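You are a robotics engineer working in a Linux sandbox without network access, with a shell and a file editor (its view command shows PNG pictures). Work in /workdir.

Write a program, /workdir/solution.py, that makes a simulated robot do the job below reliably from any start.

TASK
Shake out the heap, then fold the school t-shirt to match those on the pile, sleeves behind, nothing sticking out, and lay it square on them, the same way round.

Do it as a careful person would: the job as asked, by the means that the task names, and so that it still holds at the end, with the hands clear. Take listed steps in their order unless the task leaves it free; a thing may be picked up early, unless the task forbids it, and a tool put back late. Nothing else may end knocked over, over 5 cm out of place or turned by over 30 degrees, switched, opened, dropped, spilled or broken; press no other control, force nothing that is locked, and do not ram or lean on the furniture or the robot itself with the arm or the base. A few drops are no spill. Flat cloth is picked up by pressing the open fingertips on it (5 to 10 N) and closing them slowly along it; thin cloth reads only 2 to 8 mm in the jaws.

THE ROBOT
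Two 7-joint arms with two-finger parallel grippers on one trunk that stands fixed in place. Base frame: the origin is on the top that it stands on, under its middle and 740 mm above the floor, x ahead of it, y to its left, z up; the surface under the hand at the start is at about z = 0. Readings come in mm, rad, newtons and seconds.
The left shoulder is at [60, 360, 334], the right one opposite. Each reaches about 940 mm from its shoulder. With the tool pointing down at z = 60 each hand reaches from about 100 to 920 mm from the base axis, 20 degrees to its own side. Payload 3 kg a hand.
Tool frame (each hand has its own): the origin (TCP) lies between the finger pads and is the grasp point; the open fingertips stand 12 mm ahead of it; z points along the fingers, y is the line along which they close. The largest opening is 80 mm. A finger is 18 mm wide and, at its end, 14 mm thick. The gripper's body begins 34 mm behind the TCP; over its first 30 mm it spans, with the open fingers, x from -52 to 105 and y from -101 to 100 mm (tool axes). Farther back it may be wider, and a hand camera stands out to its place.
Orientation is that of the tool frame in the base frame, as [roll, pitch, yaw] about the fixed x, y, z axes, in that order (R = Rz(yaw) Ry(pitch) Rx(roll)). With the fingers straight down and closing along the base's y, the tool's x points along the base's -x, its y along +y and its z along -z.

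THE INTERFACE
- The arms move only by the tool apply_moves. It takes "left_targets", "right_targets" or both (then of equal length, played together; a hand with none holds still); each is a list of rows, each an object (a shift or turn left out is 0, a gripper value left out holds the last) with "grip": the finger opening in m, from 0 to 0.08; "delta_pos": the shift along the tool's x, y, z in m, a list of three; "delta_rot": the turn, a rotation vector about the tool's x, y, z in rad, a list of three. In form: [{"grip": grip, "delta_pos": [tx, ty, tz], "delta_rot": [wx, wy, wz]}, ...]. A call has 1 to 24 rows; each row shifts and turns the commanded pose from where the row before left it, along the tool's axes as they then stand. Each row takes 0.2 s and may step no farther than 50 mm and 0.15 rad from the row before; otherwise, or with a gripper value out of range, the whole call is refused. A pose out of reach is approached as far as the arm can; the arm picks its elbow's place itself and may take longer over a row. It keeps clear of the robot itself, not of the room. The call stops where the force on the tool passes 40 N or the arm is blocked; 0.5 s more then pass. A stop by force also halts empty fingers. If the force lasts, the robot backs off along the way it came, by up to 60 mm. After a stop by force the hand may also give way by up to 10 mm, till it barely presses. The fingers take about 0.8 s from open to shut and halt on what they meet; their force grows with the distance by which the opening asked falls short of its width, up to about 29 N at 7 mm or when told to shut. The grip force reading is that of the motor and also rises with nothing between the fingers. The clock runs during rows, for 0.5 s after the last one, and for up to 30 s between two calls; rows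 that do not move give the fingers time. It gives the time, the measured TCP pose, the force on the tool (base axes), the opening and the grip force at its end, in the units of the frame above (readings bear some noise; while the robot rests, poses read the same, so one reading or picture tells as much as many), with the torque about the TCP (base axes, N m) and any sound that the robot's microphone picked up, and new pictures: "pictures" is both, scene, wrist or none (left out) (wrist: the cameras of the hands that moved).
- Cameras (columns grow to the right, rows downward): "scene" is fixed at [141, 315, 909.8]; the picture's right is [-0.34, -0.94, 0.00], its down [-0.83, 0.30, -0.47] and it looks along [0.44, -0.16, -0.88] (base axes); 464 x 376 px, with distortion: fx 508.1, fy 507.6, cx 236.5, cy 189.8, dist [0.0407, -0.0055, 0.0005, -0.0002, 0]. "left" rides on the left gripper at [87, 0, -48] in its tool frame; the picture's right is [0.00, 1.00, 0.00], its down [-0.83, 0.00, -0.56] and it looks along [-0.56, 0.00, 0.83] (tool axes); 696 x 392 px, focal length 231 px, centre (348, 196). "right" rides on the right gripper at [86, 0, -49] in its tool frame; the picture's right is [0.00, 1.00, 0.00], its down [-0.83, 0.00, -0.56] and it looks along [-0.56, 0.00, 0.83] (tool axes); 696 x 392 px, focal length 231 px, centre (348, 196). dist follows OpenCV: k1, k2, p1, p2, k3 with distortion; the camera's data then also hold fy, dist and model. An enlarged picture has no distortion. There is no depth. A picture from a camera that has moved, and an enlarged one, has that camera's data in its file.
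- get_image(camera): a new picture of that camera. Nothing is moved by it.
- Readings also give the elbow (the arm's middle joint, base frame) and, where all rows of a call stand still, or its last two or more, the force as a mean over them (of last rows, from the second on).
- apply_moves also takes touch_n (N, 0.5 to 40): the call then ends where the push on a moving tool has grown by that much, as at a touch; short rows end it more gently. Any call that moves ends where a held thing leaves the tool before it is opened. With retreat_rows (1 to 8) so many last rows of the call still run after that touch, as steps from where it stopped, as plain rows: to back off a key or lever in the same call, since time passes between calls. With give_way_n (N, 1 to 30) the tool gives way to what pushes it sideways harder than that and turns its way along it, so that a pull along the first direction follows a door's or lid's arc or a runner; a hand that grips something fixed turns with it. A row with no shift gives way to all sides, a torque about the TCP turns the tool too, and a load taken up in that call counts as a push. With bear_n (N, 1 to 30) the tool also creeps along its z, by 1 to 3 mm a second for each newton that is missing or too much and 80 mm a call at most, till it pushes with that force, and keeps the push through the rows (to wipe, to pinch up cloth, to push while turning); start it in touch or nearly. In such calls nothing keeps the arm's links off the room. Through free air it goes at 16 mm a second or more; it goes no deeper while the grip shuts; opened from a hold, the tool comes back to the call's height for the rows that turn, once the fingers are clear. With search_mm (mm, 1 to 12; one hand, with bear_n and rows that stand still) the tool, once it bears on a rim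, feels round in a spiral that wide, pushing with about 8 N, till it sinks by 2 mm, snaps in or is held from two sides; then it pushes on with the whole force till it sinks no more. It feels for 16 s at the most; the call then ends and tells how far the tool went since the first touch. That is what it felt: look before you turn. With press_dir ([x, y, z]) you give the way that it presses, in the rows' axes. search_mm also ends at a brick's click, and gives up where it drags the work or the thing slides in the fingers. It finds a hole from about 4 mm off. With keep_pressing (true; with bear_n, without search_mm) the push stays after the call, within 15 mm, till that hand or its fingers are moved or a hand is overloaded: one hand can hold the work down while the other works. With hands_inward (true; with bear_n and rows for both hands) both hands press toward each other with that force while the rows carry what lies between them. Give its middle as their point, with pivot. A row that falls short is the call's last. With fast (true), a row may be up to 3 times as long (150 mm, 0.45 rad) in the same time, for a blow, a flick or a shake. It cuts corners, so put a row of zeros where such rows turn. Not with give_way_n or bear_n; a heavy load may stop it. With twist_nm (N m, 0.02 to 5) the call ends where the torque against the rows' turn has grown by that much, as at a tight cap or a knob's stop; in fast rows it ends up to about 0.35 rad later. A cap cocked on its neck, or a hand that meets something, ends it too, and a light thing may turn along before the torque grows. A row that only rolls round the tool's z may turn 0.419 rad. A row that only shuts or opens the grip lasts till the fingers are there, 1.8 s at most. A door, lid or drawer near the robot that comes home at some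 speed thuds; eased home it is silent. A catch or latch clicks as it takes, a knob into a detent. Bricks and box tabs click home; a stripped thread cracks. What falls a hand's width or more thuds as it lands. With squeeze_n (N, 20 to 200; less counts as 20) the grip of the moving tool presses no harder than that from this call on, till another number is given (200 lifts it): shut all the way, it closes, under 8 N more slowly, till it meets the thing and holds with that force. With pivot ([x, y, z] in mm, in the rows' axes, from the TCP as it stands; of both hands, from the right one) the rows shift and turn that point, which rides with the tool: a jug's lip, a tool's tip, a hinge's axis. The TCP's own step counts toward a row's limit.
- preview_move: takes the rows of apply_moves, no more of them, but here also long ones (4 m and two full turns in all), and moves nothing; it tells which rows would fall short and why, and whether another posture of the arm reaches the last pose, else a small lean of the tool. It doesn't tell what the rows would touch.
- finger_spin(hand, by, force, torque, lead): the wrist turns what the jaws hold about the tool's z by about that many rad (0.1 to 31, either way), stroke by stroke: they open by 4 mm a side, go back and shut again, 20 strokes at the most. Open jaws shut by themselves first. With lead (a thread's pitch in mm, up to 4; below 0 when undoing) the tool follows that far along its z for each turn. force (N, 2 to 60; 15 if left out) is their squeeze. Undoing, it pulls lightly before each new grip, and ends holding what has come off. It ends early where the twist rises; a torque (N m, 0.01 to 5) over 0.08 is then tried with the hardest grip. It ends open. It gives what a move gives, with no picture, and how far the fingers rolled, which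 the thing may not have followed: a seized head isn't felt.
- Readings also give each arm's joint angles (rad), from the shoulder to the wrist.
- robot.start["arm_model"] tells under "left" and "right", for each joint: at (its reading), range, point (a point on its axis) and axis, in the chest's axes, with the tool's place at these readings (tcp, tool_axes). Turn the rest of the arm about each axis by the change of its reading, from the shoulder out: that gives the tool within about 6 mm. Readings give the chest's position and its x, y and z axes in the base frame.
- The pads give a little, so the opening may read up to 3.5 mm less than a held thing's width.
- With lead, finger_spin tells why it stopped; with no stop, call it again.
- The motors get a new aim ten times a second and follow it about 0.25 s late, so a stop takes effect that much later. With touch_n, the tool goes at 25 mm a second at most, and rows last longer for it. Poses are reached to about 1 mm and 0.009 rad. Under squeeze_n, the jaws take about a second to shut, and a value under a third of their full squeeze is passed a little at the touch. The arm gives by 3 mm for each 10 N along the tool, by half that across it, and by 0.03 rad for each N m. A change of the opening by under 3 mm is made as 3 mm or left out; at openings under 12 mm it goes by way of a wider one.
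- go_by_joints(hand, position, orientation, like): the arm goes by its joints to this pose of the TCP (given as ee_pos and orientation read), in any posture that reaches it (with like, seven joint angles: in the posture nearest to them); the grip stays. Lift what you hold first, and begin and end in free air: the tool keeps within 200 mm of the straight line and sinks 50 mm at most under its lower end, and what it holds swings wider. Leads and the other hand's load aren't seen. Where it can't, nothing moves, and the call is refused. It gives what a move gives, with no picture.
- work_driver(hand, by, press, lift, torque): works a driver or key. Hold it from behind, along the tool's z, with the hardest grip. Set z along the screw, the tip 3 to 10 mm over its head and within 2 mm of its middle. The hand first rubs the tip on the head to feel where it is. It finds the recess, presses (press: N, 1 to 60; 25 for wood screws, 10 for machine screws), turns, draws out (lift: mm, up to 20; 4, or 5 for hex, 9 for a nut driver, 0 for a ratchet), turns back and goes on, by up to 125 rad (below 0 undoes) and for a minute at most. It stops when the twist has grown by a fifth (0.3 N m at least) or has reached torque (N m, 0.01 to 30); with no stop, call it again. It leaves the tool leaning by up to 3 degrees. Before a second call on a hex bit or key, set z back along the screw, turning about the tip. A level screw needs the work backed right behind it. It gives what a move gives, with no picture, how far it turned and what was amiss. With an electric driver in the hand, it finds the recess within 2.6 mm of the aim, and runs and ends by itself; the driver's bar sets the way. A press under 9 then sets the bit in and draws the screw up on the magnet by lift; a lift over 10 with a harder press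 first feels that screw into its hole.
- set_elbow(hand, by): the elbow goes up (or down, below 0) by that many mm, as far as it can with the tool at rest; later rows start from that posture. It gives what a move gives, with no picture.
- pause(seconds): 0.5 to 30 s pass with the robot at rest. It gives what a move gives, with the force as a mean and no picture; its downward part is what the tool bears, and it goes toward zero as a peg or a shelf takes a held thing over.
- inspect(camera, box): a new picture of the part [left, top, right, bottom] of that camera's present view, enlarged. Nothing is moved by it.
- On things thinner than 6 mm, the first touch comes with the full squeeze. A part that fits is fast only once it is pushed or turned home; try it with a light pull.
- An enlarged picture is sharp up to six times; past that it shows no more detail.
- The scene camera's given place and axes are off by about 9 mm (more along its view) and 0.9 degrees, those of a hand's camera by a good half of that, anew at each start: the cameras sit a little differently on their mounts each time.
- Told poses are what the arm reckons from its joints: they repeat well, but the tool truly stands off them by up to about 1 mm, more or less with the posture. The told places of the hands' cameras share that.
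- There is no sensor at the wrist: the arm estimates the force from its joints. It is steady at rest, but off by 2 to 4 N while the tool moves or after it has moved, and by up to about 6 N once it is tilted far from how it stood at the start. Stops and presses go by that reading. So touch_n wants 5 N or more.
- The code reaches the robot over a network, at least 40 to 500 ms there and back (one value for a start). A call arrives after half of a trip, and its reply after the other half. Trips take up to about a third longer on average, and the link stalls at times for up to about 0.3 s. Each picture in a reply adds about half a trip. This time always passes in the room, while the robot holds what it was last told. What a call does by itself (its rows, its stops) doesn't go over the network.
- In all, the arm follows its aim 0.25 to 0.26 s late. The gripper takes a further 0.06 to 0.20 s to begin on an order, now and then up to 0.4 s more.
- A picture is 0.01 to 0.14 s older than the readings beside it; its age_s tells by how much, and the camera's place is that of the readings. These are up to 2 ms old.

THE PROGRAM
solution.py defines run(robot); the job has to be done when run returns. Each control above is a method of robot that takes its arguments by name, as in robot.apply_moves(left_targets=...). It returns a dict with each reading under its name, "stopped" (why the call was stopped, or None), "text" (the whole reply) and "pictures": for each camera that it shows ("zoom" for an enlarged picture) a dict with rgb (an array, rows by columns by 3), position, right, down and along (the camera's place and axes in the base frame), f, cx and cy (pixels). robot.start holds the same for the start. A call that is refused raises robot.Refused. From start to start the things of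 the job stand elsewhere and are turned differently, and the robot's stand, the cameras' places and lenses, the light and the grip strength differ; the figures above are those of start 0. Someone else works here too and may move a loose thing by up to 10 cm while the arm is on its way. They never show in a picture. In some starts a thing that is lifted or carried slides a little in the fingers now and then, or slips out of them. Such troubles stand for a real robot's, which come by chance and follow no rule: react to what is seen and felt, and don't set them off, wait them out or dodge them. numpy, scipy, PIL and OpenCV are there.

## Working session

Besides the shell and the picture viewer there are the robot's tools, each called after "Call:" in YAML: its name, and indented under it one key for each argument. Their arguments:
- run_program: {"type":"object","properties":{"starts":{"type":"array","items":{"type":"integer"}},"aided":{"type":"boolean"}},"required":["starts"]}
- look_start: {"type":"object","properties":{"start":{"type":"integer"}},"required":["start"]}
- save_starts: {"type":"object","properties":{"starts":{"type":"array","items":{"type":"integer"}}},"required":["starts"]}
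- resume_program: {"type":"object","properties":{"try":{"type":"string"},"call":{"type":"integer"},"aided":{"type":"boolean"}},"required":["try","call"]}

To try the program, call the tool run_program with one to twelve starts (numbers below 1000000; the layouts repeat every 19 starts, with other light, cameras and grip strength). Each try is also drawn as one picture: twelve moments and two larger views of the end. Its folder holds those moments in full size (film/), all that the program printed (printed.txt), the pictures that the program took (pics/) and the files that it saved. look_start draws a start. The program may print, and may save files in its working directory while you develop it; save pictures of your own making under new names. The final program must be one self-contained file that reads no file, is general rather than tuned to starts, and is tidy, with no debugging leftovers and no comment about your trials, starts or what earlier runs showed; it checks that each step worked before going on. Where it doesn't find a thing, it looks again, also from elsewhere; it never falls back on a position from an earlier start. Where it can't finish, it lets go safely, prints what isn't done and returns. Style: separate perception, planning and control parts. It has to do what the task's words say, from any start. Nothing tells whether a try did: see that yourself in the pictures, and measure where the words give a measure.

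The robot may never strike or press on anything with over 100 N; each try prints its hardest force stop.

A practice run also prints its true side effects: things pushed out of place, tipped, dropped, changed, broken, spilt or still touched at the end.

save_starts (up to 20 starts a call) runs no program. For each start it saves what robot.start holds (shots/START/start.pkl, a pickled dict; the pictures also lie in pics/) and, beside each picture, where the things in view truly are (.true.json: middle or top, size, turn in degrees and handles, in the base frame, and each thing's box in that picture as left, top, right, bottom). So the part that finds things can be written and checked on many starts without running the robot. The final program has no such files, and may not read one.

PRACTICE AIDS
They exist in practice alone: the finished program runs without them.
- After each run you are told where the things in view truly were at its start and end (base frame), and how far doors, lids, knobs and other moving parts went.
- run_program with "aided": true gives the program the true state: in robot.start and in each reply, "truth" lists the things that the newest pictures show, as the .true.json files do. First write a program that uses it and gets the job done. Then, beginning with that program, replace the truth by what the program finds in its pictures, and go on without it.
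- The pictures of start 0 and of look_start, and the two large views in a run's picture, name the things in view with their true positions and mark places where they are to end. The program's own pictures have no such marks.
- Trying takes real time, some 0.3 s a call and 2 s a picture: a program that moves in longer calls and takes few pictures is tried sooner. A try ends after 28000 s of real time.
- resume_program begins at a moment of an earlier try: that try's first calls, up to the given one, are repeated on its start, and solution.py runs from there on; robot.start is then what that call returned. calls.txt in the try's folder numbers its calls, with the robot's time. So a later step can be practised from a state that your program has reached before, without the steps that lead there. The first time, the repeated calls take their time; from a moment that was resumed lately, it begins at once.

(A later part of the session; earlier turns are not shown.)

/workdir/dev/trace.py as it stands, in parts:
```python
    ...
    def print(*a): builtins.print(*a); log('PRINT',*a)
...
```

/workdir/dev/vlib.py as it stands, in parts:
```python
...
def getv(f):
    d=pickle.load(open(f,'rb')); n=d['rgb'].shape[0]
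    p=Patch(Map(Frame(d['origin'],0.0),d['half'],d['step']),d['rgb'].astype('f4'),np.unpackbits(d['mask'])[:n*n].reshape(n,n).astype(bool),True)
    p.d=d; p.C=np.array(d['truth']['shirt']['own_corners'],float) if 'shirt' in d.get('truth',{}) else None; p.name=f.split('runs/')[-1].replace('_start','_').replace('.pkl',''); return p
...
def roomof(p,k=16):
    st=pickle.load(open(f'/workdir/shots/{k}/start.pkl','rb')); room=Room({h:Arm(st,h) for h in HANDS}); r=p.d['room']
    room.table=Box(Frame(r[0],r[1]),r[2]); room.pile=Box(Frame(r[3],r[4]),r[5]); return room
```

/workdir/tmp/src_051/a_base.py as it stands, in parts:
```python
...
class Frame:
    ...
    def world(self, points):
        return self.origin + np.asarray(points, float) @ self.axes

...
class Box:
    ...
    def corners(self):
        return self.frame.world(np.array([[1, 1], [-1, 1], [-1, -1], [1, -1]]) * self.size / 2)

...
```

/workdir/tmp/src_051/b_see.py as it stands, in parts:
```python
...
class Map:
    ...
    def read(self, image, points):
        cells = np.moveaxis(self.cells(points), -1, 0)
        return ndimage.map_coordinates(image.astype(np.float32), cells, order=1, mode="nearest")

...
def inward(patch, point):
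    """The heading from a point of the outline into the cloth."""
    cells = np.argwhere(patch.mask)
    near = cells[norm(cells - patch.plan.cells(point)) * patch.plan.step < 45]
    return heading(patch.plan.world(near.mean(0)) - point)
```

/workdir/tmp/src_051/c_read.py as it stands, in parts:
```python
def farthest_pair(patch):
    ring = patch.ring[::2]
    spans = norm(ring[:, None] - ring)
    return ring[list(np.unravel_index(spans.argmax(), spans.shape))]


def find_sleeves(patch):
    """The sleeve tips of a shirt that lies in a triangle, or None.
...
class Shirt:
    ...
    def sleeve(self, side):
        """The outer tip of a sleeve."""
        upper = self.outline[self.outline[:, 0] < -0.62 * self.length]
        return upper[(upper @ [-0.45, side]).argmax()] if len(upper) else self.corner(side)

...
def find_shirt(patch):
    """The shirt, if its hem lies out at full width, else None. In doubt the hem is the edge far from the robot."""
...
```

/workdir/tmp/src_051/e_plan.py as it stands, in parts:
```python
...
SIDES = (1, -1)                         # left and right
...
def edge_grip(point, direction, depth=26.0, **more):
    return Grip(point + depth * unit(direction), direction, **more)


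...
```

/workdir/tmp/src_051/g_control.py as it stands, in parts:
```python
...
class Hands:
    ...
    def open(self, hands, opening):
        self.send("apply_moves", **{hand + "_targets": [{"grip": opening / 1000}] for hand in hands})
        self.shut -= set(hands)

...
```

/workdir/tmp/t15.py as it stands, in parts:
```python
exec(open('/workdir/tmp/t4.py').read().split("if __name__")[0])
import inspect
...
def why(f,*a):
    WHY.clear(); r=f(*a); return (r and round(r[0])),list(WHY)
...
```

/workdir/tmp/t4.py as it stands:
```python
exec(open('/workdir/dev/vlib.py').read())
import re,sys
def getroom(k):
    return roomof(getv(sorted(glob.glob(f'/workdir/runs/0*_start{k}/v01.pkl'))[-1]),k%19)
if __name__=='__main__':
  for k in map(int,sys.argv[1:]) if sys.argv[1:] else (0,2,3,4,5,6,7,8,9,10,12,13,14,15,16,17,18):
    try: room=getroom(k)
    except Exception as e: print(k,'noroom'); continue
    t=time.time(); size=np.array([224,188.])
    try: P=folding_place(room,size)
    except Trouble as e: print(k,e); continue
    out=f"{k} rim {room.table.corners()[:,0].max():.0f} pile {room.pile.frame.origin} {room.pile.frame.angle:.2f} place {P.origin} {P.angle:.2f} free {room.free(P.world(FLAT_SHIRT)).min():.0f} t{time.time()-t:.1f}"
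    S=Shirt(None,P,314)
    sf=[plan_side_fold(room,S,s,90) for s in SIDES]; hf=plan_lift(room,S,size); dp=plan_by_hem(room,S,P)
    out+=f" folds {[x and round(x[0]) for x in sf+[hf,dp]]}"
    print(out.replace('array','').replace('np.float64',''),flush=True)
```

View /workdir/tmp/m.png

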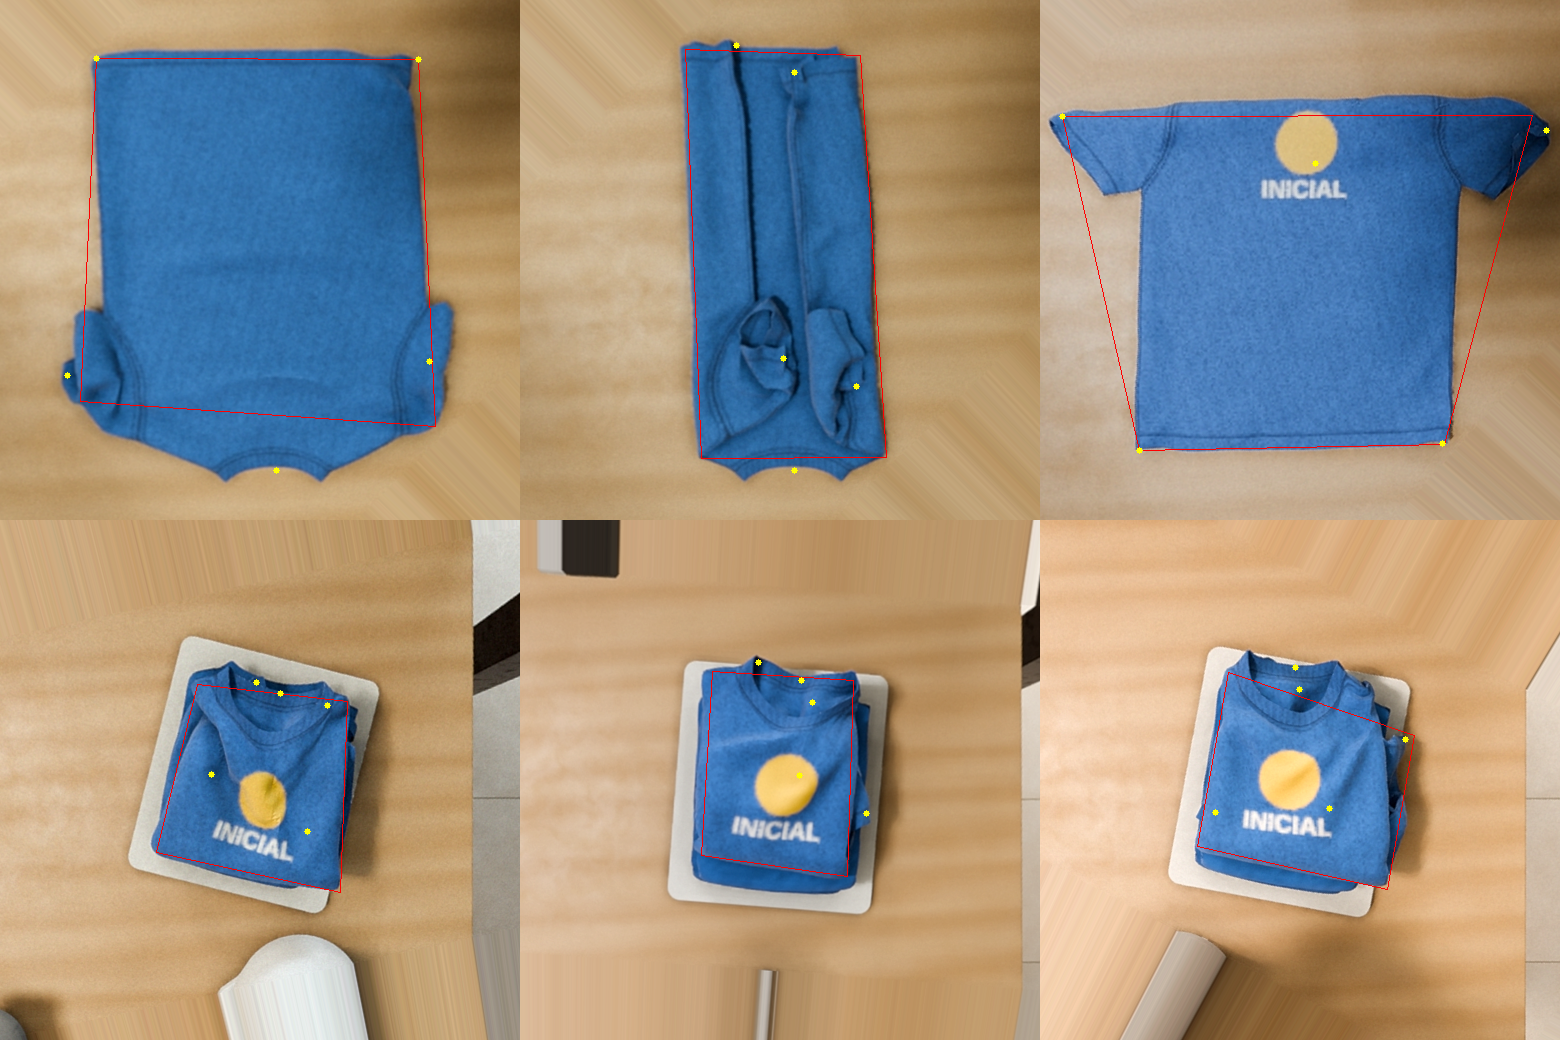

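```bash
cd /workdir; sed -n '/def plan_tow/,$p' tmp/src_046/f_fold.py; ls exp | tr '\n' ' '; cat exp/e47.py 2>/dev/null; ls runs/051_start5/film; ls runs/050_start8/pics
```

```text
def plan_tow(room, packet):
    """Take the packet by a side edge near its fold, and draw it over the table and up onto the pile."""
    side = np.sign(packet.frame.local(room.pile.frame.origin)[1])
    edge = np.array([50 - packet.size[0] / 2, side * packet.size[1] / 2])
    grip = side_grip(packet.frame, edge, side, depth=30, leeway=0.2, opening=56, height=TOUCH + 8)
    hold = packet.frame.local(grip.point)
    ways = [tow_path(packet.frame, room.pile.frame, hold + [0, side * 2], handles)
            for handles in itertools.product((0.15, 0.22, 0.33, 0.45), (0.33, 0.45, 0.6))]
    options = []
    for way, angles, steering in sorted(ways, key=lambda way: way[2])[:4]:
        to_go = np.r_[np.cumsum(norm(np.diff(way, axis=0))[::-1])[::-1], 0]
        heights = np.minimum(np.interp(room.pile.distance(way), [20, 115], [PILE_TOP + 75, 34]),
                             np.interp(to_go, [0, 70], [PILE_TOP + 27, PILE_TOP + 75]))
        for cost, keys in grip.starts():
            towed = [pose(point, z, keys[2][3] + angle - angles[0]) for point, z, angle in zip(way, heights, angles)]
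            options.append((cost + 40 * steering, keys + towed + [risen(towed[-1])]))
    return best_plan(room.choose({hand: options}) for hand in HANDS)
e1.py e10.py e11.py e12.py e13.py e14.py e15.py e16.py e17.py e18.py e19.py e2.py e20.py e21.py e3.py e4.py e40.py e41.py e42.py e43.py e47.py e49.py e5.py e6.py e7.py e8.py e9.py kin.py lib.py def main(spy):
    job,p=job_from(spy,'040_start12','v10'); H=job.hands; room=job.room
    box=find_packet(p).box; start=box.frame
    def action(goal,slant,leans,flips,backs=1.0):
        turn=wrap(goal.angle-start.angle); act={}
        for hand,side,lean,flip in zip(HANDS,SIDES,leans,flips):
            forward=np.sign(side*slant); hold=box.size/2*[1,side]+[6*forward-62,-22*side]
            grip=Grip(start.world(hold),start.angle-side*np.pi/2+slant,leeway=0,opening=54,height=TOUCH+8)
            keys=min((k for c,k in grip.starts()),key=lambda k:abs(wrap(k[0][3]-slant-np.pi*flip)))
            for share,back,z in CARRY_WAY:
                frame=Frame(start.origin+share*(goal.origin-start.origin),start.angle+share*turn)
                back+=share*(14 if forward>0 else -4)
                keys=keys+[pose(frame.world(hold-[back,0]),z,keys[2][3]+share*turn,lean*min(2*share,1))]
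            act[hand]=np.array(keys)
        return act
    def preview(paths):
        rows={}
        for hand,path in paths.items():
            arm=room.arms[hand]; dense=arm.eased(path); position,turn=H.placed(hand)
            turns=np.concatenate([[turn],arm.rotation(dense)])
            shifts=np.diff([position,*dense[:,:3]],axis=0); spins=Rotation.from_matrix(turns[:-1].transpose(0,2,1)@turns[1:]).as_rotvec()
            rows[hand+'_targets']=[{'delta_pos':list(s@t/1000),'delta_rot':list(w)} for s,t,w in zip(shifts,turns,spins)]
        t=time.time(); r=spy.r.preview_move(**rows); log(f'   {time.time()-t:.1f}s',list(r)[:8] if not n[0] else '',r['text'][:600].replace('\n',' | ')); n[0]+=1
    n=[0]
    piles={0:(313,-459,-0.15),12:(300,-491,-0.16),5:(342,-381,-0.06),6:(351,-396,0.23),8:(305,-489,0.46)}
    for slant,flips in ((0.85,(1,0)),(-0.85,(0,1))):
        a=action(room.pile.frame,slant,(0,0),flips); H.travel({h:k[0] for h,k in a.items()})
        for k,q in piles.items():
            for leans in ((0,0),(-0.25,0),(-0.45,0),(-0.25,0.2)):
                a=action(Frame(np.array(q[:2],float),q[2]),slant,leans,flips)
                d={h:room.arms[h].eased(fill_in(a[h])) for h in HANDS}
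                g=room.gap(d['left'],d['right']); log('pile',k,'slant',slant,'leans',leans,'gap',round(g.min()),g.argmin()//3)
                preview({h:a[h][1:] for h in HANDS})
00_0s.png
01_17s.png
02_39s.png
03_58s.png
04_79s.png
05_97s.png
06_125s.png
07_148s.png
08_179s.png
09_223s.png
10_267s.png
11_307s.png
124_zoom.json
124_zoom.png
138_right.json
138_right.png
142_right.json
142_right.png
144_right.json
144_right.png
146_right.json
146_right.png
152_right.json
152_right.png
153_zoom.json
153_zoom.png
```

```bash
cd /workdir; python3 dev/pm.py 3 620 'runs/050_start8/pics/*.png' 2>&1 | tail -1 || true; cat dev/pm.py; grep -E "H0|bear" runs/050_start8/log.txt
```

```text
IndexError: list index out of range
import sys,cv2,glob,numpy as np
cols,w=int(sys.argv[1]),int(sys.argv[2]); ims=[]
for pat in sys.argv[3:]:
    for f in sorted(glob.glob('/workdir/runs/'+pat)):
        im=cv2.imread(f); h=int(w*0.62); s=min(w/im.shape[1],h/im.shape[0]); im=cv2.resize(im,None,fx=s,fy=s,interpolation=cv2.INTER_AREA)
        c=np.zeros((h,w,3),'u1'); c[:im.shape[0],:im.shape[1]]=im[:h,:w]; cv2.putText(c,f.split('/')[3][:3]+' '+f.split('/')[-1][:-4],(4,16),0,0.5,(0,255,255),1); ims.append(c)
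ims+=[ims[0]*0]*(-len(ims)%cols)
cv2.imwrite('/workdir/tmp/m.png',np.vstack([np.hstack(ims[i:i+cols]) for i in range(0,len(ims),cols)]))
#3 apply ['bear_n'] t=229/33 l:[166  66  16] F[-2  0  6] w0.3 q r:[176 -71  17] F[-3  2  9] w4.1 q 
#8 apply ['bear_n'] t=236/81 l:[173  67  21] F[-3  1  4] w2.2 q 
   pinched H0[-1 42 13] H1[-29 -41  14] S2[-353  -44   22] S3[-297   31   26] N[-412    6    9] C[-226   -3    8] top 38.0
   lifted H0[-81  19   7] H1[-84 -33  32] S2[-62 -62 318] S3[-95  97 262] N[-126    6  421] C[-98  -5 236] top 439.0
   over H0[92 17 62] H1[ 98 -28  87] S2[111 -66 368] S3[ 66  91 317] N[ 46   1 476] C[ 76  -8 290] top 492.0
   over H0[78 17 61] H1[ 83 -32  86] S2[107 -68 368] S3[ 60  92 317] N[ 46   1 476] C[ 68  -9 290] top 492.0
   way1 H0[81 17 52] H1[ 82 -34  62] S2[ 80 -76 323] S3[ 42  95 272] N[ 21   1 429] C[ 47 -11 246] top 448.0
   way3 H0[83 13 60] H1[ 76 -51  69] S2[-63 -75 108] S3[-79  80  67] N[-94   5 236] C[-68 -11  98] top 248.0
   way6 H0[95 14 61] H1[ 80 -49  57] S2[ 12 -38  63] S3[-66  92  51] N[65  2 91] C[ -9 -11  63] top 98.0
   after H0[94 14 61] H1[ 78 -49  58] S2[ 11 -38  63] S3[-66  91  49] N[99  4 83] C[-10 -11  63] top 90.0
```

```bash
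cd /workdir; grep -B7 -A3 "fell short" runs/051_start6/log.txt | cut -c1-420; echo; grep -B5 -A2 "fell short" runs/051_start0/log.txt | cut -c1-420; grep -B6 "can't reach" runs/051_start14/log.txt | cut -c1-250; grep -E "plan_spread|LOOK|SHIRT" runs/051_start17/log.txt | head -12;  for k in 2 8 10 16; do echo $k; grep -E "SHIRT|plan_spread|STEP hem" runs/051_start$k/log.txt | cut -c1-230| sed 's/array//g; s/np.float64//g' ; done
```

```text
   PACKET [ 351.2 -396. ] 13.1 [210.  174.5] excess 5 disc [-13.2   1.3] fill 0.97 []
   plan_lift 0.0s (12, {'left': array([220.4,  62.1,  18. ,  -1.7,   0. ,   0. ]), 'right': array([203.5, -77.4,  18. ,   1.5,   0. ,   0. ])}, np.float64(385.7448786937601))
#121 apply  t=273/1044 l:[201  64  92] F[-1 -1 -1] w41.8 q r:[183 -77  90] F[0 1 0] w41.8 q 
#122 apply  t=275/1048 l:[200  64  24] F[ 0 -2  0] w41.8 q r:[183 -76  24] F[1 0 2] w41.8 q 
#123 apply ['bear_n'] t=277/1064 l:[221  62  16] F[-3  0  6] w4.0 q r:[204 -77  18] F[-1  2  3] w4.0 q 
#124 apply  t=283/1117 l:[509  36 425] F[-1  1  0] w1.8 q[ 1.8 -0.1 -1.1  1.9 -0.1  1.3 -1. ] r:[ 491 -103  425] F[-1  0  1] w3.6 q 
#125 apply  t=286/1134 l:[467 -98 444] F[ 1 -1 -1] w1.8 q[ 2.9 -0.7 -1.6  1.5 -0.6  1.6 -0.3] r:[ 464 -262  450] F[0 1 0] w3.6 q[ 0.4 -0.5 -0.1  2.2 -0.1  1.4 -1.3]  left hand out of reach, approached as far as the arm can: row 6 (row 6: joint 1 at its end (1 is at the shoulder); short by 27.0 mm and 0.035 rad)
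PRINT Looking again: a hand fell short of its way
#126 apply  t=289/1163 l:[466 -99  46] F[ 1 -1  2] w1.8 q[ 2.9 -1.5 -1.8  1.8 -1.5  1.3 -0. ] r:[ 464 -263   95] F[ 1  2 -1] w3.6 q 
#127 apply  t=295/1205 l:[467 -99  46] F[1 1 0] w50.4 q[ 2.9 -1.5 -1.8  1.8 -1.5  1.3 -0. ] r:[ 464 -263   95] F[ 1  0 -1] w50.4 q 
#128 apply  t=296/1214 l:[466 -99 120] F[ 2  0 -1] w50.4 q[ 2.8 -1.4 -1.7  1.9 -1.4  1.4 -0. ] r:[ 464 -263  170] F[ 0  0 -1] w50.4 q 

#155 apply  t=383/1496 l:[233  66  98] F[-1  0  0] w41.6 q r:[232 -79 101] F[-2 -2  1] w42.2 q 
#156 apply  t=384/1498 l:[220  65  24] F[1 0 0] w41.6 q r:[221 -80  24] F[ 1 -4  1] w42.2 q 
#157 apply ['bear_n'] t=387/1512 l:[240  65  18] F[-2 -1  4] w2.9 q r:[242 -78  16] F[ 0 -4  6] w2.6 q 
#158 apply  t=393/1541 l:[522  80 424] F[-1 -2 -1] w2.6 q[ 1.6 -0.1 -1.   1.9 -0.1  1.3 -0.9] r:[522 -62 425] F[ 0 -3 -1] w2.6 q 
#159 apply  t=397/1557 l:[473 -93 445] F[1 0 0] w2.6 q[ 2.9 -0.7 -1.6  1.5 -0.7  1.6 -0.3] r:[ 458 -259  445] F[-1 -1  0] w2.6 q[ 0.3 -0.5 -0.   2.3 -0.   1.4 -1.3]  left hand out of reach, approached as far as the arm can: row 7 (row 7: joint 1 at its end (1 is at the shoulder); short by 25.0 mm and 0.017 rad)
PRINT Looking again: a hand fell short of its way
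#160 apply  t=400/1575 l:[471 -93  44] F[ 0 -1  1] w2.6 q[ 2.9 -1.5 -1.8  1.9 -1.6  1.4 -0. ] r:[ 457 -258   46] F[-1  0  0] w2.6 q 
#161 apply  t=402/1585 l:[472 -93  45] F[ 0 -2  0] w49.3 q[ 2.9 -1.5 -1.8  1.9 -1.6  1.4 -0. ] r:[ 457 -259   46] F[-1  0  0] w49.9 q 
#103 apply  t=232/920 l:[515  98 431] F[-1 -1  1] w2.5 q[-1.1  0.6  1.9  1.9 -0.5  1.4 -0.7] r:[510 -39 429] F[-1 -1 -2] w3.8 q 
#104 apply  t=236/947 l:[ 405 -411  484] F[0 1 0] w2.5 q[ 0.6  0.9  1.1  1.  -0.9  1.  -0.6] r:[ 336 -528  482] F[ 1  0 -2] w3.8 q 
#105 pause ['seconds'] t=238/956 
   plan_fold_down 0.1s []
#106 apply  t=244/989 l:[390 101 304] F[0 0 1] w2.5 q[-1.3  0.8  2.1  2.5 -0.7  1.2 -0.4] r:[382 -36 306] F[ 1 -1  0] w3.8 q 
#107 apply  t=248/1015 l:[228 104  30] F[ 0 -1  4] w2.7 q r:[219 -32  30] F[0 0 0] w3.8 q 
PRINT Looking again: the arms can't reach down onto the pile
LOOK v00 look_at_pile(45.0,) call 19 t=27 after [] area 36743
LOOK v01 look(6,) call 22 t=46 after [] area 28171
LOOK v02 look(6,) call 35 t=77 after ['shake'] area 60244
   plan_spread 0.8s None
LOOK v03 look(6,) call 49 t=116 after ['shake'] area 56321
   plan_spread 0.8s None
LOOK v04 look(6,) call 63 t=156 after ['shake'] area 64760
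   plan_spread 0.8s None
LOOK v05 look(6,) call 77 t=193 after ['shake'] area 57635
   plan_spread 0.7s None
LOOK v06 look(6,) call 91 t=231 after ['shake'] area 60348
   plan_spread 0.7s None
2
   plan_spread 0.2s (([558.8,  30. ]), (0.0))
   SHIRT hem [285.8  40.4] 3.09 w 315 L 310 face 1 flat False corners [8, 8] neck 0 sleeves [-306.2  215.8] [-269.8 -222.2]
   plan_spread 0.2s (([262.2,  45. ]), (3.14))
   SHIRT hem [559.   44.4] -0.04 w 320 L 305 face 0 flat False corners [8, 11] neck 0 sleeves [-266.5  205.3] [-287.9 -222.1]
   STEP hem [539.1  79.6] 0.15 {'left': ([537.3, 179.2,  15. ,   6. ,   0. ,   0. ]), 'right': ([525.5, -83.7,  15. ,   0.5,   0. ,   0. ])}
   SHIRT hem [565.9  77.6] 0.17 w 311 L 432 face -1 flat False corners [8, 23] neck -6 sleeves [-346.7  192.7] [-365.3 -190.6]
   plan_spread 0.8s None
   plan_spread 0.2s (([558.8,  30. ]), (0.0))
   plan_spread 0.1s (([262.2,  45. ]), (3.14))
   SHIRT hem [587.2  58.8] 0.11 w 320 L 356 face 0 flat False corners [22, 1] neck 0 sleeves [-298.9  231.4] [-343.9 -168.2]
   STEP hem [539.1  79.6] 0.15 {'left': ([539.2, 176.6,  15. ,   5.6,   0. ,   0. ]), 'right': ([579.8, -81.4,  15. ,   0.1,   0. ,   0. ])}
   SHIRT hem [565.3  81.9] 0.09 w 316 L 421 face -1 flat False corners [16, 3] neck 15 sleeves [-339.3  189.8] [-351.8 -186.9]
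8
   plan_spread 0.2s (([558.8,   0. ]), (0.0))
   plan_spread 0.2s (([262.2,   0. ]), (3.14))
   SHIRT hem [560.   -6.2] 0.00 w 309 L 341 face 0 flat False corners [2, 26] neck 0 sleeves [-332.3  223.5] [-304.6 -244.4]
   STEP hem [554.1 -34.6] -0.15 {'left': ([540.3, 126. ,  15. ,   5.5,   0. ,   0. ]), 'right': ([ 528.9, -115.9,   15. ,    0.8,    0. ,    0. ])}
   SHIRT hem [575.8 -44.4] -0.09 w 309 L 431 face -1 flat False corners [7, 31] neck -5 sleeves [-349.6  191.6] [-370.7 -163.3]
   plan_spread 1.4s None
   plan_spread 0.1s (([558.8,   0. ]), (0.0))
   plan_spread 0.7s None
   plan_spread 0.2s (([558.8,   0. ]), (0.0))
   plan_spread 0.1s (([262.2,   0. ]), (3.14))
   SHIRT hem [555.4  -6.9] -0.01 w 308 L 399 face -1 flat False corners [11, 4] neck 7 sleeves [-296.9  260.9] [-303.1 -238.1]
   STEP hem [554.1 -34.6] -0.15 {'left': ([534.4, 115. ,  15. ,   5.5,   0. ,   0. ]), 'right': ([ 536.5, -141.5,   15. ,    0.8,    0. ,    0. ])}
   SHIRT hem [577.3 -38.6] -0.15 w 309 L 429 face -1 flat True corners [10, 6] neck 0 sleeves [-364.6  189.5] [-346.5 -185.6]
10
   plan_spread 0.2s (([558.8,  15. ]), (0.0))
   plan_spread 0.2s (([262.2,  15. ]), (3.14))
   SHIRT hem [575.6   3.2] -0.03 w 310 L 336 face 0 flat False corners [10, 16] neck 0 sleeves [-315.7  177. ] [-329.8 -175.8]
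   STEP hem [571.7  30. ] 0.0 {'left': ([558.5, 127.3,  15. ,   5.5,   0. ,   0. ]), 'right': ([ 543.5, -115.3,   15. ,    0.8,    0. ,    0. ])}
   SHIRT hem [605.3  21.1] 0.04 w 304 L 425 face -1 flat False corners [11, 15] neck 0 sleeves [-341.7  176.7] [-355.5 -160.7]
   plan_spread 0.1s (([262.2,  15. ]), (3.14))
   SHIRT hem [604.8  25.5] 0.02 w 316 L 422 face -1 flat False corners [5, 34] neck -16 sleeves [-336.2  172.1] [-293.8 -216.9]
   STEP hem [571.7  30. ] 0.0 {'left': ([576.2, 159.5,  15. ,   5.8,   0. ,   0. ]), 'right': ([555. , -98. ,  15. ,   0.8,   0. ,   0. ])}
   SHIRT hem [608.4  22.4] 0.09 w 314 L 424 face -1 flat False corners [4, 31] neck -22 sleeves [-343.1  173.3] [-353.2 -173.8]
   plan_spread 1.3s None
   plan_spread 0.2s (([558.8,  15. ]), (0.0))
   plan_spread 0.1s (([262.2,  15. ]), (3.14))
   SHIRT hem [610.7  31.4] 0.03 w 312 L 359 face 0 flat False corners [31, 4] neck 0 sleeves [-335.   203.5] [-344.3 -191.9]
   STEP hem [571.7  30. ] 0.0 {'left': ([558.9, 149.8,  15. ,   5.5,   0. ,   0. ]), 'right': ([ 591.6, -100.6,   15. ,    0.3,    0. ,    0. ])}
16
   plan_spread 0.2s (([558.8,   0. ]), (0.0))
   plan_spread 0.1s (([262.2,   0. ]), (3.14))
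   SHIRT hem [564.2   8.1] 0.05 w 308 L 392 face -1 flat False corners [1, 15] neck -23 sleeves [-314.2  236.8] [-325.9 -240.7]
   STEP hem [586.7 -30. ] 0.0 {'left': ([537.5, 138.5,  15. ,   5.5,   0. ,   0. ]), 'right': ([ 542.5, -112.2,   15. ,    0.8,    0. ,    0. ])}
   plan_spread 1.4s None
   plan_spread 0.2s (([558.8,   0. ]), (0.0))
   plan_spread 0.2s (([262.2,   0. ]), (3.14))
   SHIRT hem [552.   14.2] 0.14 w 311 L 339 face 1 flat False corners [8, 2] neck 0 sleeves [-277.8  249.9] [-326.  -217.9]
   plan_spread 0.0s None
   plan_spread 0.1s (([558.8,   0. ]), (0.0))
   SHIRT hem [243.2  -1.3] 3.14 w 315 L 353 face 1 flat False corners [10, 1] neck 0 sleeves [-324.1  250.9] [-328.4 -244.5]
   plan_spread 0.2s (([262.2,   0. ]), (3.14))
```

```bash
cd /workdir; cat > tmp/t17.py <<'E'
exec(open('/workdir/tmp/t15.py').read().split("if __name__")[0])
import collections
def summary(w):
    c=collections.Counter()
    for x in w: c[str({k:(v if k=='gap' else v[1:]) if (v if k=='gap' else v[0])<=0 else '+' for k,v in x.items()})]+=1
    return c.most_common(5)
for name,mode in (('051_start17/v02','ends'),('051_start17/v05','ends'),('051_start8/v07','tri'),('051_start16/v08','sl')):
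    p=getv(f'/workdir/runs/{name}.pkl'); room=roomof(p,int(name.split('start')[1].split('/')[0])%19)
    sh=find_shirt(p)
    pts=farthest_pair(p) if mode=='ends' else find_sleeves(p) if mode=='tri' else sh.hem.world([sh.sleeve(s) for s in SIDES])
    grips=[edge_grip(q,inward(p,q)) for q in pts]
    r,w=why(plan_spread,room,[grips,grips[::-1]] if mode!='sl' else [grips],0.0 if mode=='ends' else np.pi,385 if mode=='ends' else 315)
    print(name,pts.round().tolist(),room.table.corners().round().tolist(),r,len(w)); 
    for x in summary(w): print('   ',x)
    print(w[:2])
E
python3 tmp/t17.py | sed 's/np.float64//g'
```

```text
Traceback (most recent call last):
  File "/workdir/tmp/t17.py", line 1, in <module>
    exec(open('/workdir/tmp/t15.py').read().split("if __name__")[0])
    ~~~~^^^^^^^^^^^^^^^^^^^^^^^^^^^^^^^^^^^^^^^^^^^^^^^^^^^^^^^^^^^^
  File "<string>", line 1
    exec(open('/workdir/tmp/t4.py').read().split("
                                                 ^
SyntaxError: unterminated string literal (detected at line 1)
```

```bash
cd /workdir; ls; wc -l src/*.py; cat mk.sh
```

```text
__pycache__
cat.py
dev
exp
grid.py
mk.sh
mont.py
pics
runs
shots
solution.py
src
start0
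tmp
   78 src/a_base.py
  211 src/b_see.py
  165 src/c_read.py
  271 src/d_arm.py
  178 src/e_plan.py
  127 src/f_fold.py
  201 src/g_control.py
  320 src/h_job.py
 1551 total
#!/bin/bash
cat /workdir/src/*.py "$@" > /workdir/solution.py; python3 -m py_compile /workdir/solution.py
```

```bash
cd /workdir; cat src/a_base.py src/b_see.py
```

```text
"""Shake out a t-shirt, fold it like those on the pile and lay it on them.

Lengths are in mm and angles in rad, in the robot's base frame. The file has
five parts: geometry, perception, planning, control and the job itself.
"""
import contextlib
import itertools
from dataclasses import dataclass

import cv2
import numpy as np
from scipy import ndimage, optimize, signal, stats
from scipy.spatial.transform import Rotation

HANDS = ("left", "right")


class Trouble(Exception):
    """A step did not work; the job looks again and goes on from what it sees."""


# ------------------------------------------------------------------ geometry

def unit(angle):
    return np.stack([np.cos(angle), np.sin(angle)], -1)


def heading(vector):
    vector = np.asarray(vector)
    return np.arctan2(vector[..., 1], vector[..., 0])


def wrap(angle, about=0.0, period=2 * np.pi):
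    return (angle - about + period / 2) % period - period / 2 + about


def norm(vector):
    return np.linalg.norm(vector, axis=-1)


@dataclass
class Frame:
    """A place and a heading on the table; local points are (ahead, left)."""
    origin: np.ndarray
    angle: float

    @property
    def axes(self):
        return unit(self.angle + np.array([0, np.pi / 2]))

    def world(self, points):
        return self.origin + np.asarray(points, float) @ self.axes

    def local(self, points):
        return (np.asarray(points, float) - self.origin) @ self.axes.T


@dataclass
class Box:
    """A rectangle on the table, centred on its frame."""
    frame: Frame
    size: np.ndarray

    def corners(self):
        return self.frame.world(np.array([[1, 1], [-1, 1], [-1, -1], [1, -1]]) * self.size / 2)

    def distance(self, points):
        """Distance from the outline, below zero inside."""
        over = np.abs(self.frame.local(points)) - self.size / 2
        return norm(np.maximum(over, 0)) + np.minimum(over.max(-1), 0)

    def grown(self, by):
        return Box(self.frame, self.size + 2 * by)

    @staticmethod
    def between(frame, low, high):
        low, high = np.asarray(low, float), np.asarray(high, float)
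        return Box(Frame(frame.world((low + high) / 2), frame.angle), high - low)


# ---------------------------------------------------------------- perception

RING_STEP = 2.0     # spacing of the points of an outline
PILE_TOP = 50.0


@dataclass
class Map:
    """A square top view of a level plane; rows run ahead, columns to the left."""
    frame: Frame
    half: float
    step: float = 1.0

    def points(self):
        ticks = np.arange(-self.half, self.half + self.step / 2, self.step)
        return self.frame.world(np.stack(np.meshgrid(ticks, ticks, indexing="ij"), -1))

    def world(self, cells):
        return self.frame.world(np.asarray(cells) * self.step - self.half)

    def cells(self, points):
        return (self.frame.local(points) + self.half) / self.step

    def read(self, image, points):
        cells = np.moveaxis(self.cells(points), -1, 0)
        return ndimage.map_coordinates(image.astype(np.float32), cells, order=1, mode="nearest")

    def draw(self, picture, z=0.0):
        """The picture laid out on the plane at height z, and where it covers it."""
        column, row, seen = project(picture, self.points(), z)
        rgb = cv2.remap(np.ascontiguousarray(picture["rgb"]), column.astype(np.float32),
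                        row.astype(np.float32), cv2.INTER_CUBIC, borderMode=cv2.BORDER_REPLICATE)
        return rgb.astype(np.float32), seen


def project(picture, points, z):
    """Column and row of table points at height z, and whether they are in view."""
    rays = np.concatenate([points, np.full_like(points[..., :1], z)], -1) - picture["position"]
    depth = np.maximum(rays @ picture["along"], 1.0)
    column = picture["cx"] + picture["f"] * (rays @ picture["right"]) / depth
    row = picture["cy"] + picture["f"] * (rays @ picture["down"]) / depth
    rows, columns = picture["rgb"].shape[:2]
    return column, row, (column > 1) & (column < columns - 2) & (row > 1) & (row < rows - 2)


def corrected(picture, mount):
    """The picture with its camera turned and shifted as it truly sits: a rotation vector and a shift, in its own axes."""
    axes = np.array([picture[name] for name in ("right", "down", "along")], float)
    right, down, along = Rotation.from_rotvec(mount[:3]).as_matrix().T @ axes
    return {**picture, "position": picture["position"] + mount[3:] @ axes, "right": right, "down": down, "along": along}


def fit_mount(sightings):
    """How a camera truly sits, from (picture, point) sightings of one mark on top of the pile."""
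    pixels = [project(picture, point, PILE_TOP)[:2] for picture, point in sightings]

    def misfit(values):
        errors = [np.subtract(project(corrected(picture, values[:6]), values[6:8], values[8])[:2], pixel)
                  for (picture, _), pixel in zip(sightings, pixels)]
        return np.r_[np.ravel(errors) / 0.6, values[:3] / 0.01, values[3:6] / 5, (values[8] - PILE_TOP) / 2]

    guess = np.r_[np.zeros(6), sightings[0][1], PILE_TOP]
    return optimize.least_squares(misfit, guess, x_scale=[0.01] * 3 + [5] * 6, loss="soft_l1", f_scale=2).x[:6]


def log_colour(rgb, blur):
    return np.log(cv2.GaussianBlur(rgb, (0, 0), blur) + 6)


def is_blue(rgb, blur=1.0):
    colour = log_colour(rgb, blur)
    return colour[..., 2] - colour[..., 0] > 0.28


def room_angle(pictures, centre):
    """The heading, up to quarter turns, that most straight lines around a point share."""
    plan = Map(Frame(centre, 0.0), 700, 4)
    weight = np.zeros(180)
    for picture in pictures:
        rgb, seen = plan.draw(picture)
        grey = log_colour(rgb, 1.5).mean(-1)
        slope = np.stack(np.gradient(grey), -1)[ndimage.binary_erosion(seen, iterations=5)]
        bins = np.round(heading(slope) / (np.pi / 2) * 180).astype(int) % 180
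        weight += np.bincount(bins, np.minimum(norm(slope), 0.04), 180)
    return wrap(ndimage.gaussian_filter1d(weight, 2, mode="wrap").argmax() * np.pi / 360, 0, np.pi / 2)


def table_region(picture, plan):
    """The smooth, warm-coloured stretch that surrounds the robot's foot, and what is in view."""
    colour = log_colour(picture["rgb"].astype(np.float32), 1.3)
    warmth = colour[..., 0] - colour[..., 2]
    grey = np.percentile(warmth[warmth > -0.2], 20)
    slope = np.hypot(*np.gradient(colour[..., 0]))
    smooth = ndimage.binary_opening((slope < 0.035) & (warmth > grey + 0.25), np.ones((5, 5)))
    column, row, seen = project(picture, plan.points(), 0.0)
    labels = ndimage.map_coordinates(ndimage.label(smooth)[0], [row, column], order=0) * seen
    near = labels[(norm(plan.points()) < 400) & (labels > 0)]
    return labels == (np.bincount(near).argmax() if len(near) else -1), seen


def find_table(pictures):
    """The table top, as far as the pictures agree on it, or None."""
    plan = Map(Frame(np.zeros(2), 0.0), 1200, 5)
    votes, views = np.sum([table_region(picture, plan) for picture in pictures], 0)
    points = plan.points()[votes >= np.clip(views, 1, 2)]
    if len(points) * plan.step ** 2 < 1e5:
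        return None
    frame = Frame(np.zeros(2), room_angle(pictures, points.mean(0)))
    low, high = np.percentile(frame.local(points), [0.1, 99.9], 0)
    return Box.between(frame, low, high).grown(10)


@dataclass
class Patch:
    """One connected piece of blue cloth in a top view."""
    plan: Map
    rgb: np.ndarray
    mask: np.ndarray
    whole: bool

    def __post_init__(self):
        self.area = self.mask.sum() * self.plan.step ** 2
        self.centre = self.plan.world(np.argwhere(self.mask).mean(0))
        contours = cv2.findContours(self.mask.astype(np.uint8), cv2.RETR_EXTERNAL, cv2.CHAIN_APPROX_NONE)[0]
        ring = self.plan.world(max(contours, key=len)[:, 0, ::-1])
        ring = ndimage.gaussian_filter1d(ring, 1.5, axis=0, mode="wrap")
        if cv2.contourArea(ring.astype(np.float32), True) < 0:
            ring = ring[::-1]
        along = np.r_[0, np.cumsum(norm(np.diff(ring, axis=0)))]
        ticks = np.arange(0, along[-1], RING_STEP)
        self.ring = np.stack([np.interp(ticks, along, c) for c in ring.T], -1)

    def box(self):
        """The smallest rectangle around it, heading along its longer sides."""
        centre, size, degrees = cv2.minAreaRect(self.ring.astype(np.float32))
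        angle = np.radians(degrees) + (np.pi / 2 if size[0] < size[1] else 0)
        return Box(Frame(np.array(centre), angle), np.array(sorted(size, reverse=True)))

    def marks(self):
        """The points of the chest print that show: those of the disc, and those of the lettering."""
        colour = log_colour(self.rgb, 0.8 / self.plan.step)
        inner = ndimage.binary_erosion(self.mask, iterations=max(1, int(4 / self.plan.step)))
        pale = inner & (colour[..., 0] > np.median(colour[..., 0][self.mask]) + 0.6)
        warmth = colour[..., 0] - colour[..., 2]
        disc = ndimage.binary_opening(pale & (warmth > 0.35), iterations=max(1, int(2 / self.plan.step)))
        rim = ndimage.binary_dilation(disc, iterations=max(2, int(7 / self.plan.step)))
        return [self.plan.world(np.argwhere(m)) for m in (disc, pale & ~rim & (warmth > -0.3))]


def hidden_by(box, picture, points, z):
    """Which points at height z the pile hides from a camera."""
    eye = np.asarray(picture["position"])
    shares = [(eye[2] - height) / (eye[2] - z) for height in (z, PILE_TOP / 2, PILE_TOP + 4)]
    return np.min([box.distance(eye[:2] + (points - eye[:2]) * share) for share in shares], 0) < 15


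def find_patches(picture, plan, z, allowed=None):
    """The pieces of blue cloth in a picture, taken to lie at height z, largest first."""
    rgb, seen = plan.draw(picture, z)
    blue = is_blue(rgb, 1.0 / plan.step) & seen
    if allowed is not None:
        blue &= allowed(plan.points())
    labels, count = ndimage.label(ndimage.binary_opening(ndimage.binary_fill_holes(blue), iterations=2))
    unseen = ~ndimage.binary_erosion(seen, iterations=3)
    masks = [labels == k for k in range(1, count + 1)]
    patches = [Patch(plan, rgb, m, not (m & unseen).any()) for m in masks if m.sum() * plan.step ** 2 > 6000]
    return sorted(patches, key=lambda patch: -patch.area)


def printed_box(patch):
    """The rectangle of a folded shirt that lies front up, heading toward its collar, or None."""
    box = patch.box()
    disc, letters = patch.marks()
    cell = patch.plan.step ** 2
    if len(disc) * cell < 500 or len(letters) * cell < 100 or patch.area < 0.8 * box.size.prod():
        return None
    quarters = round(wrap(heading(disc.mean(0) - np.median(letters, 0)) - box.frame.angle) / (np.pi / 2))
    size = box.size[::-1] if quarters % 2 else box.size
    return Box(Frame(box.frame.origin, wrap(box.frame.angle + quarters * np.pi / 2)), size)


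def find_pile(patches):
    """The pile among the patches: a folded shirt with a pale board showing around it."""
    for patch in patches:
        box = printed_box(patch)
        if box is None or not patch.whole or not 150 < box.size.min() < box.size.max() < 310:
            continue
        colour = log_colour(patch.rgb, 0.5)
        warmth = colour[..., 0] - colour[..., 2]
        away = box.distance(patch.plan.points())
        board, beyond = warmth[(away > 2) & (away < 14)], warmth[(away > 45) & (away < 70)]
        if np.percentile(board, 35) < np.median(beyond) - 0.15:
            return box
    return None


def find_tips(patch):
    """Where the outline comes to a point, as indices of the ring."""
    ring, span = patch.ring, int(30 / RING_STEP)
    turn = wrap(heading(np.roll(ring, -span, 0) - ring) - heading(ring - np.roll(ring, span, 0)))
    peaks = signal.find_peaks(np.tile(turn, 3), height=0.6, distance=span * 0.8)[0] - len(ring)
    return peaks[(peaks >= 0) & (peaks < len(ring))]


def inward(patch, point):
    """The heading from a point of the outline into the cloth."""
    cells = np.argwhere(patch.mask)
    near = cells[norm(cells - patch.plan.cells(point)) * patch.plan.step < 45]
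    return heading(patch.plan.world(near.mean(0)) - point)
```

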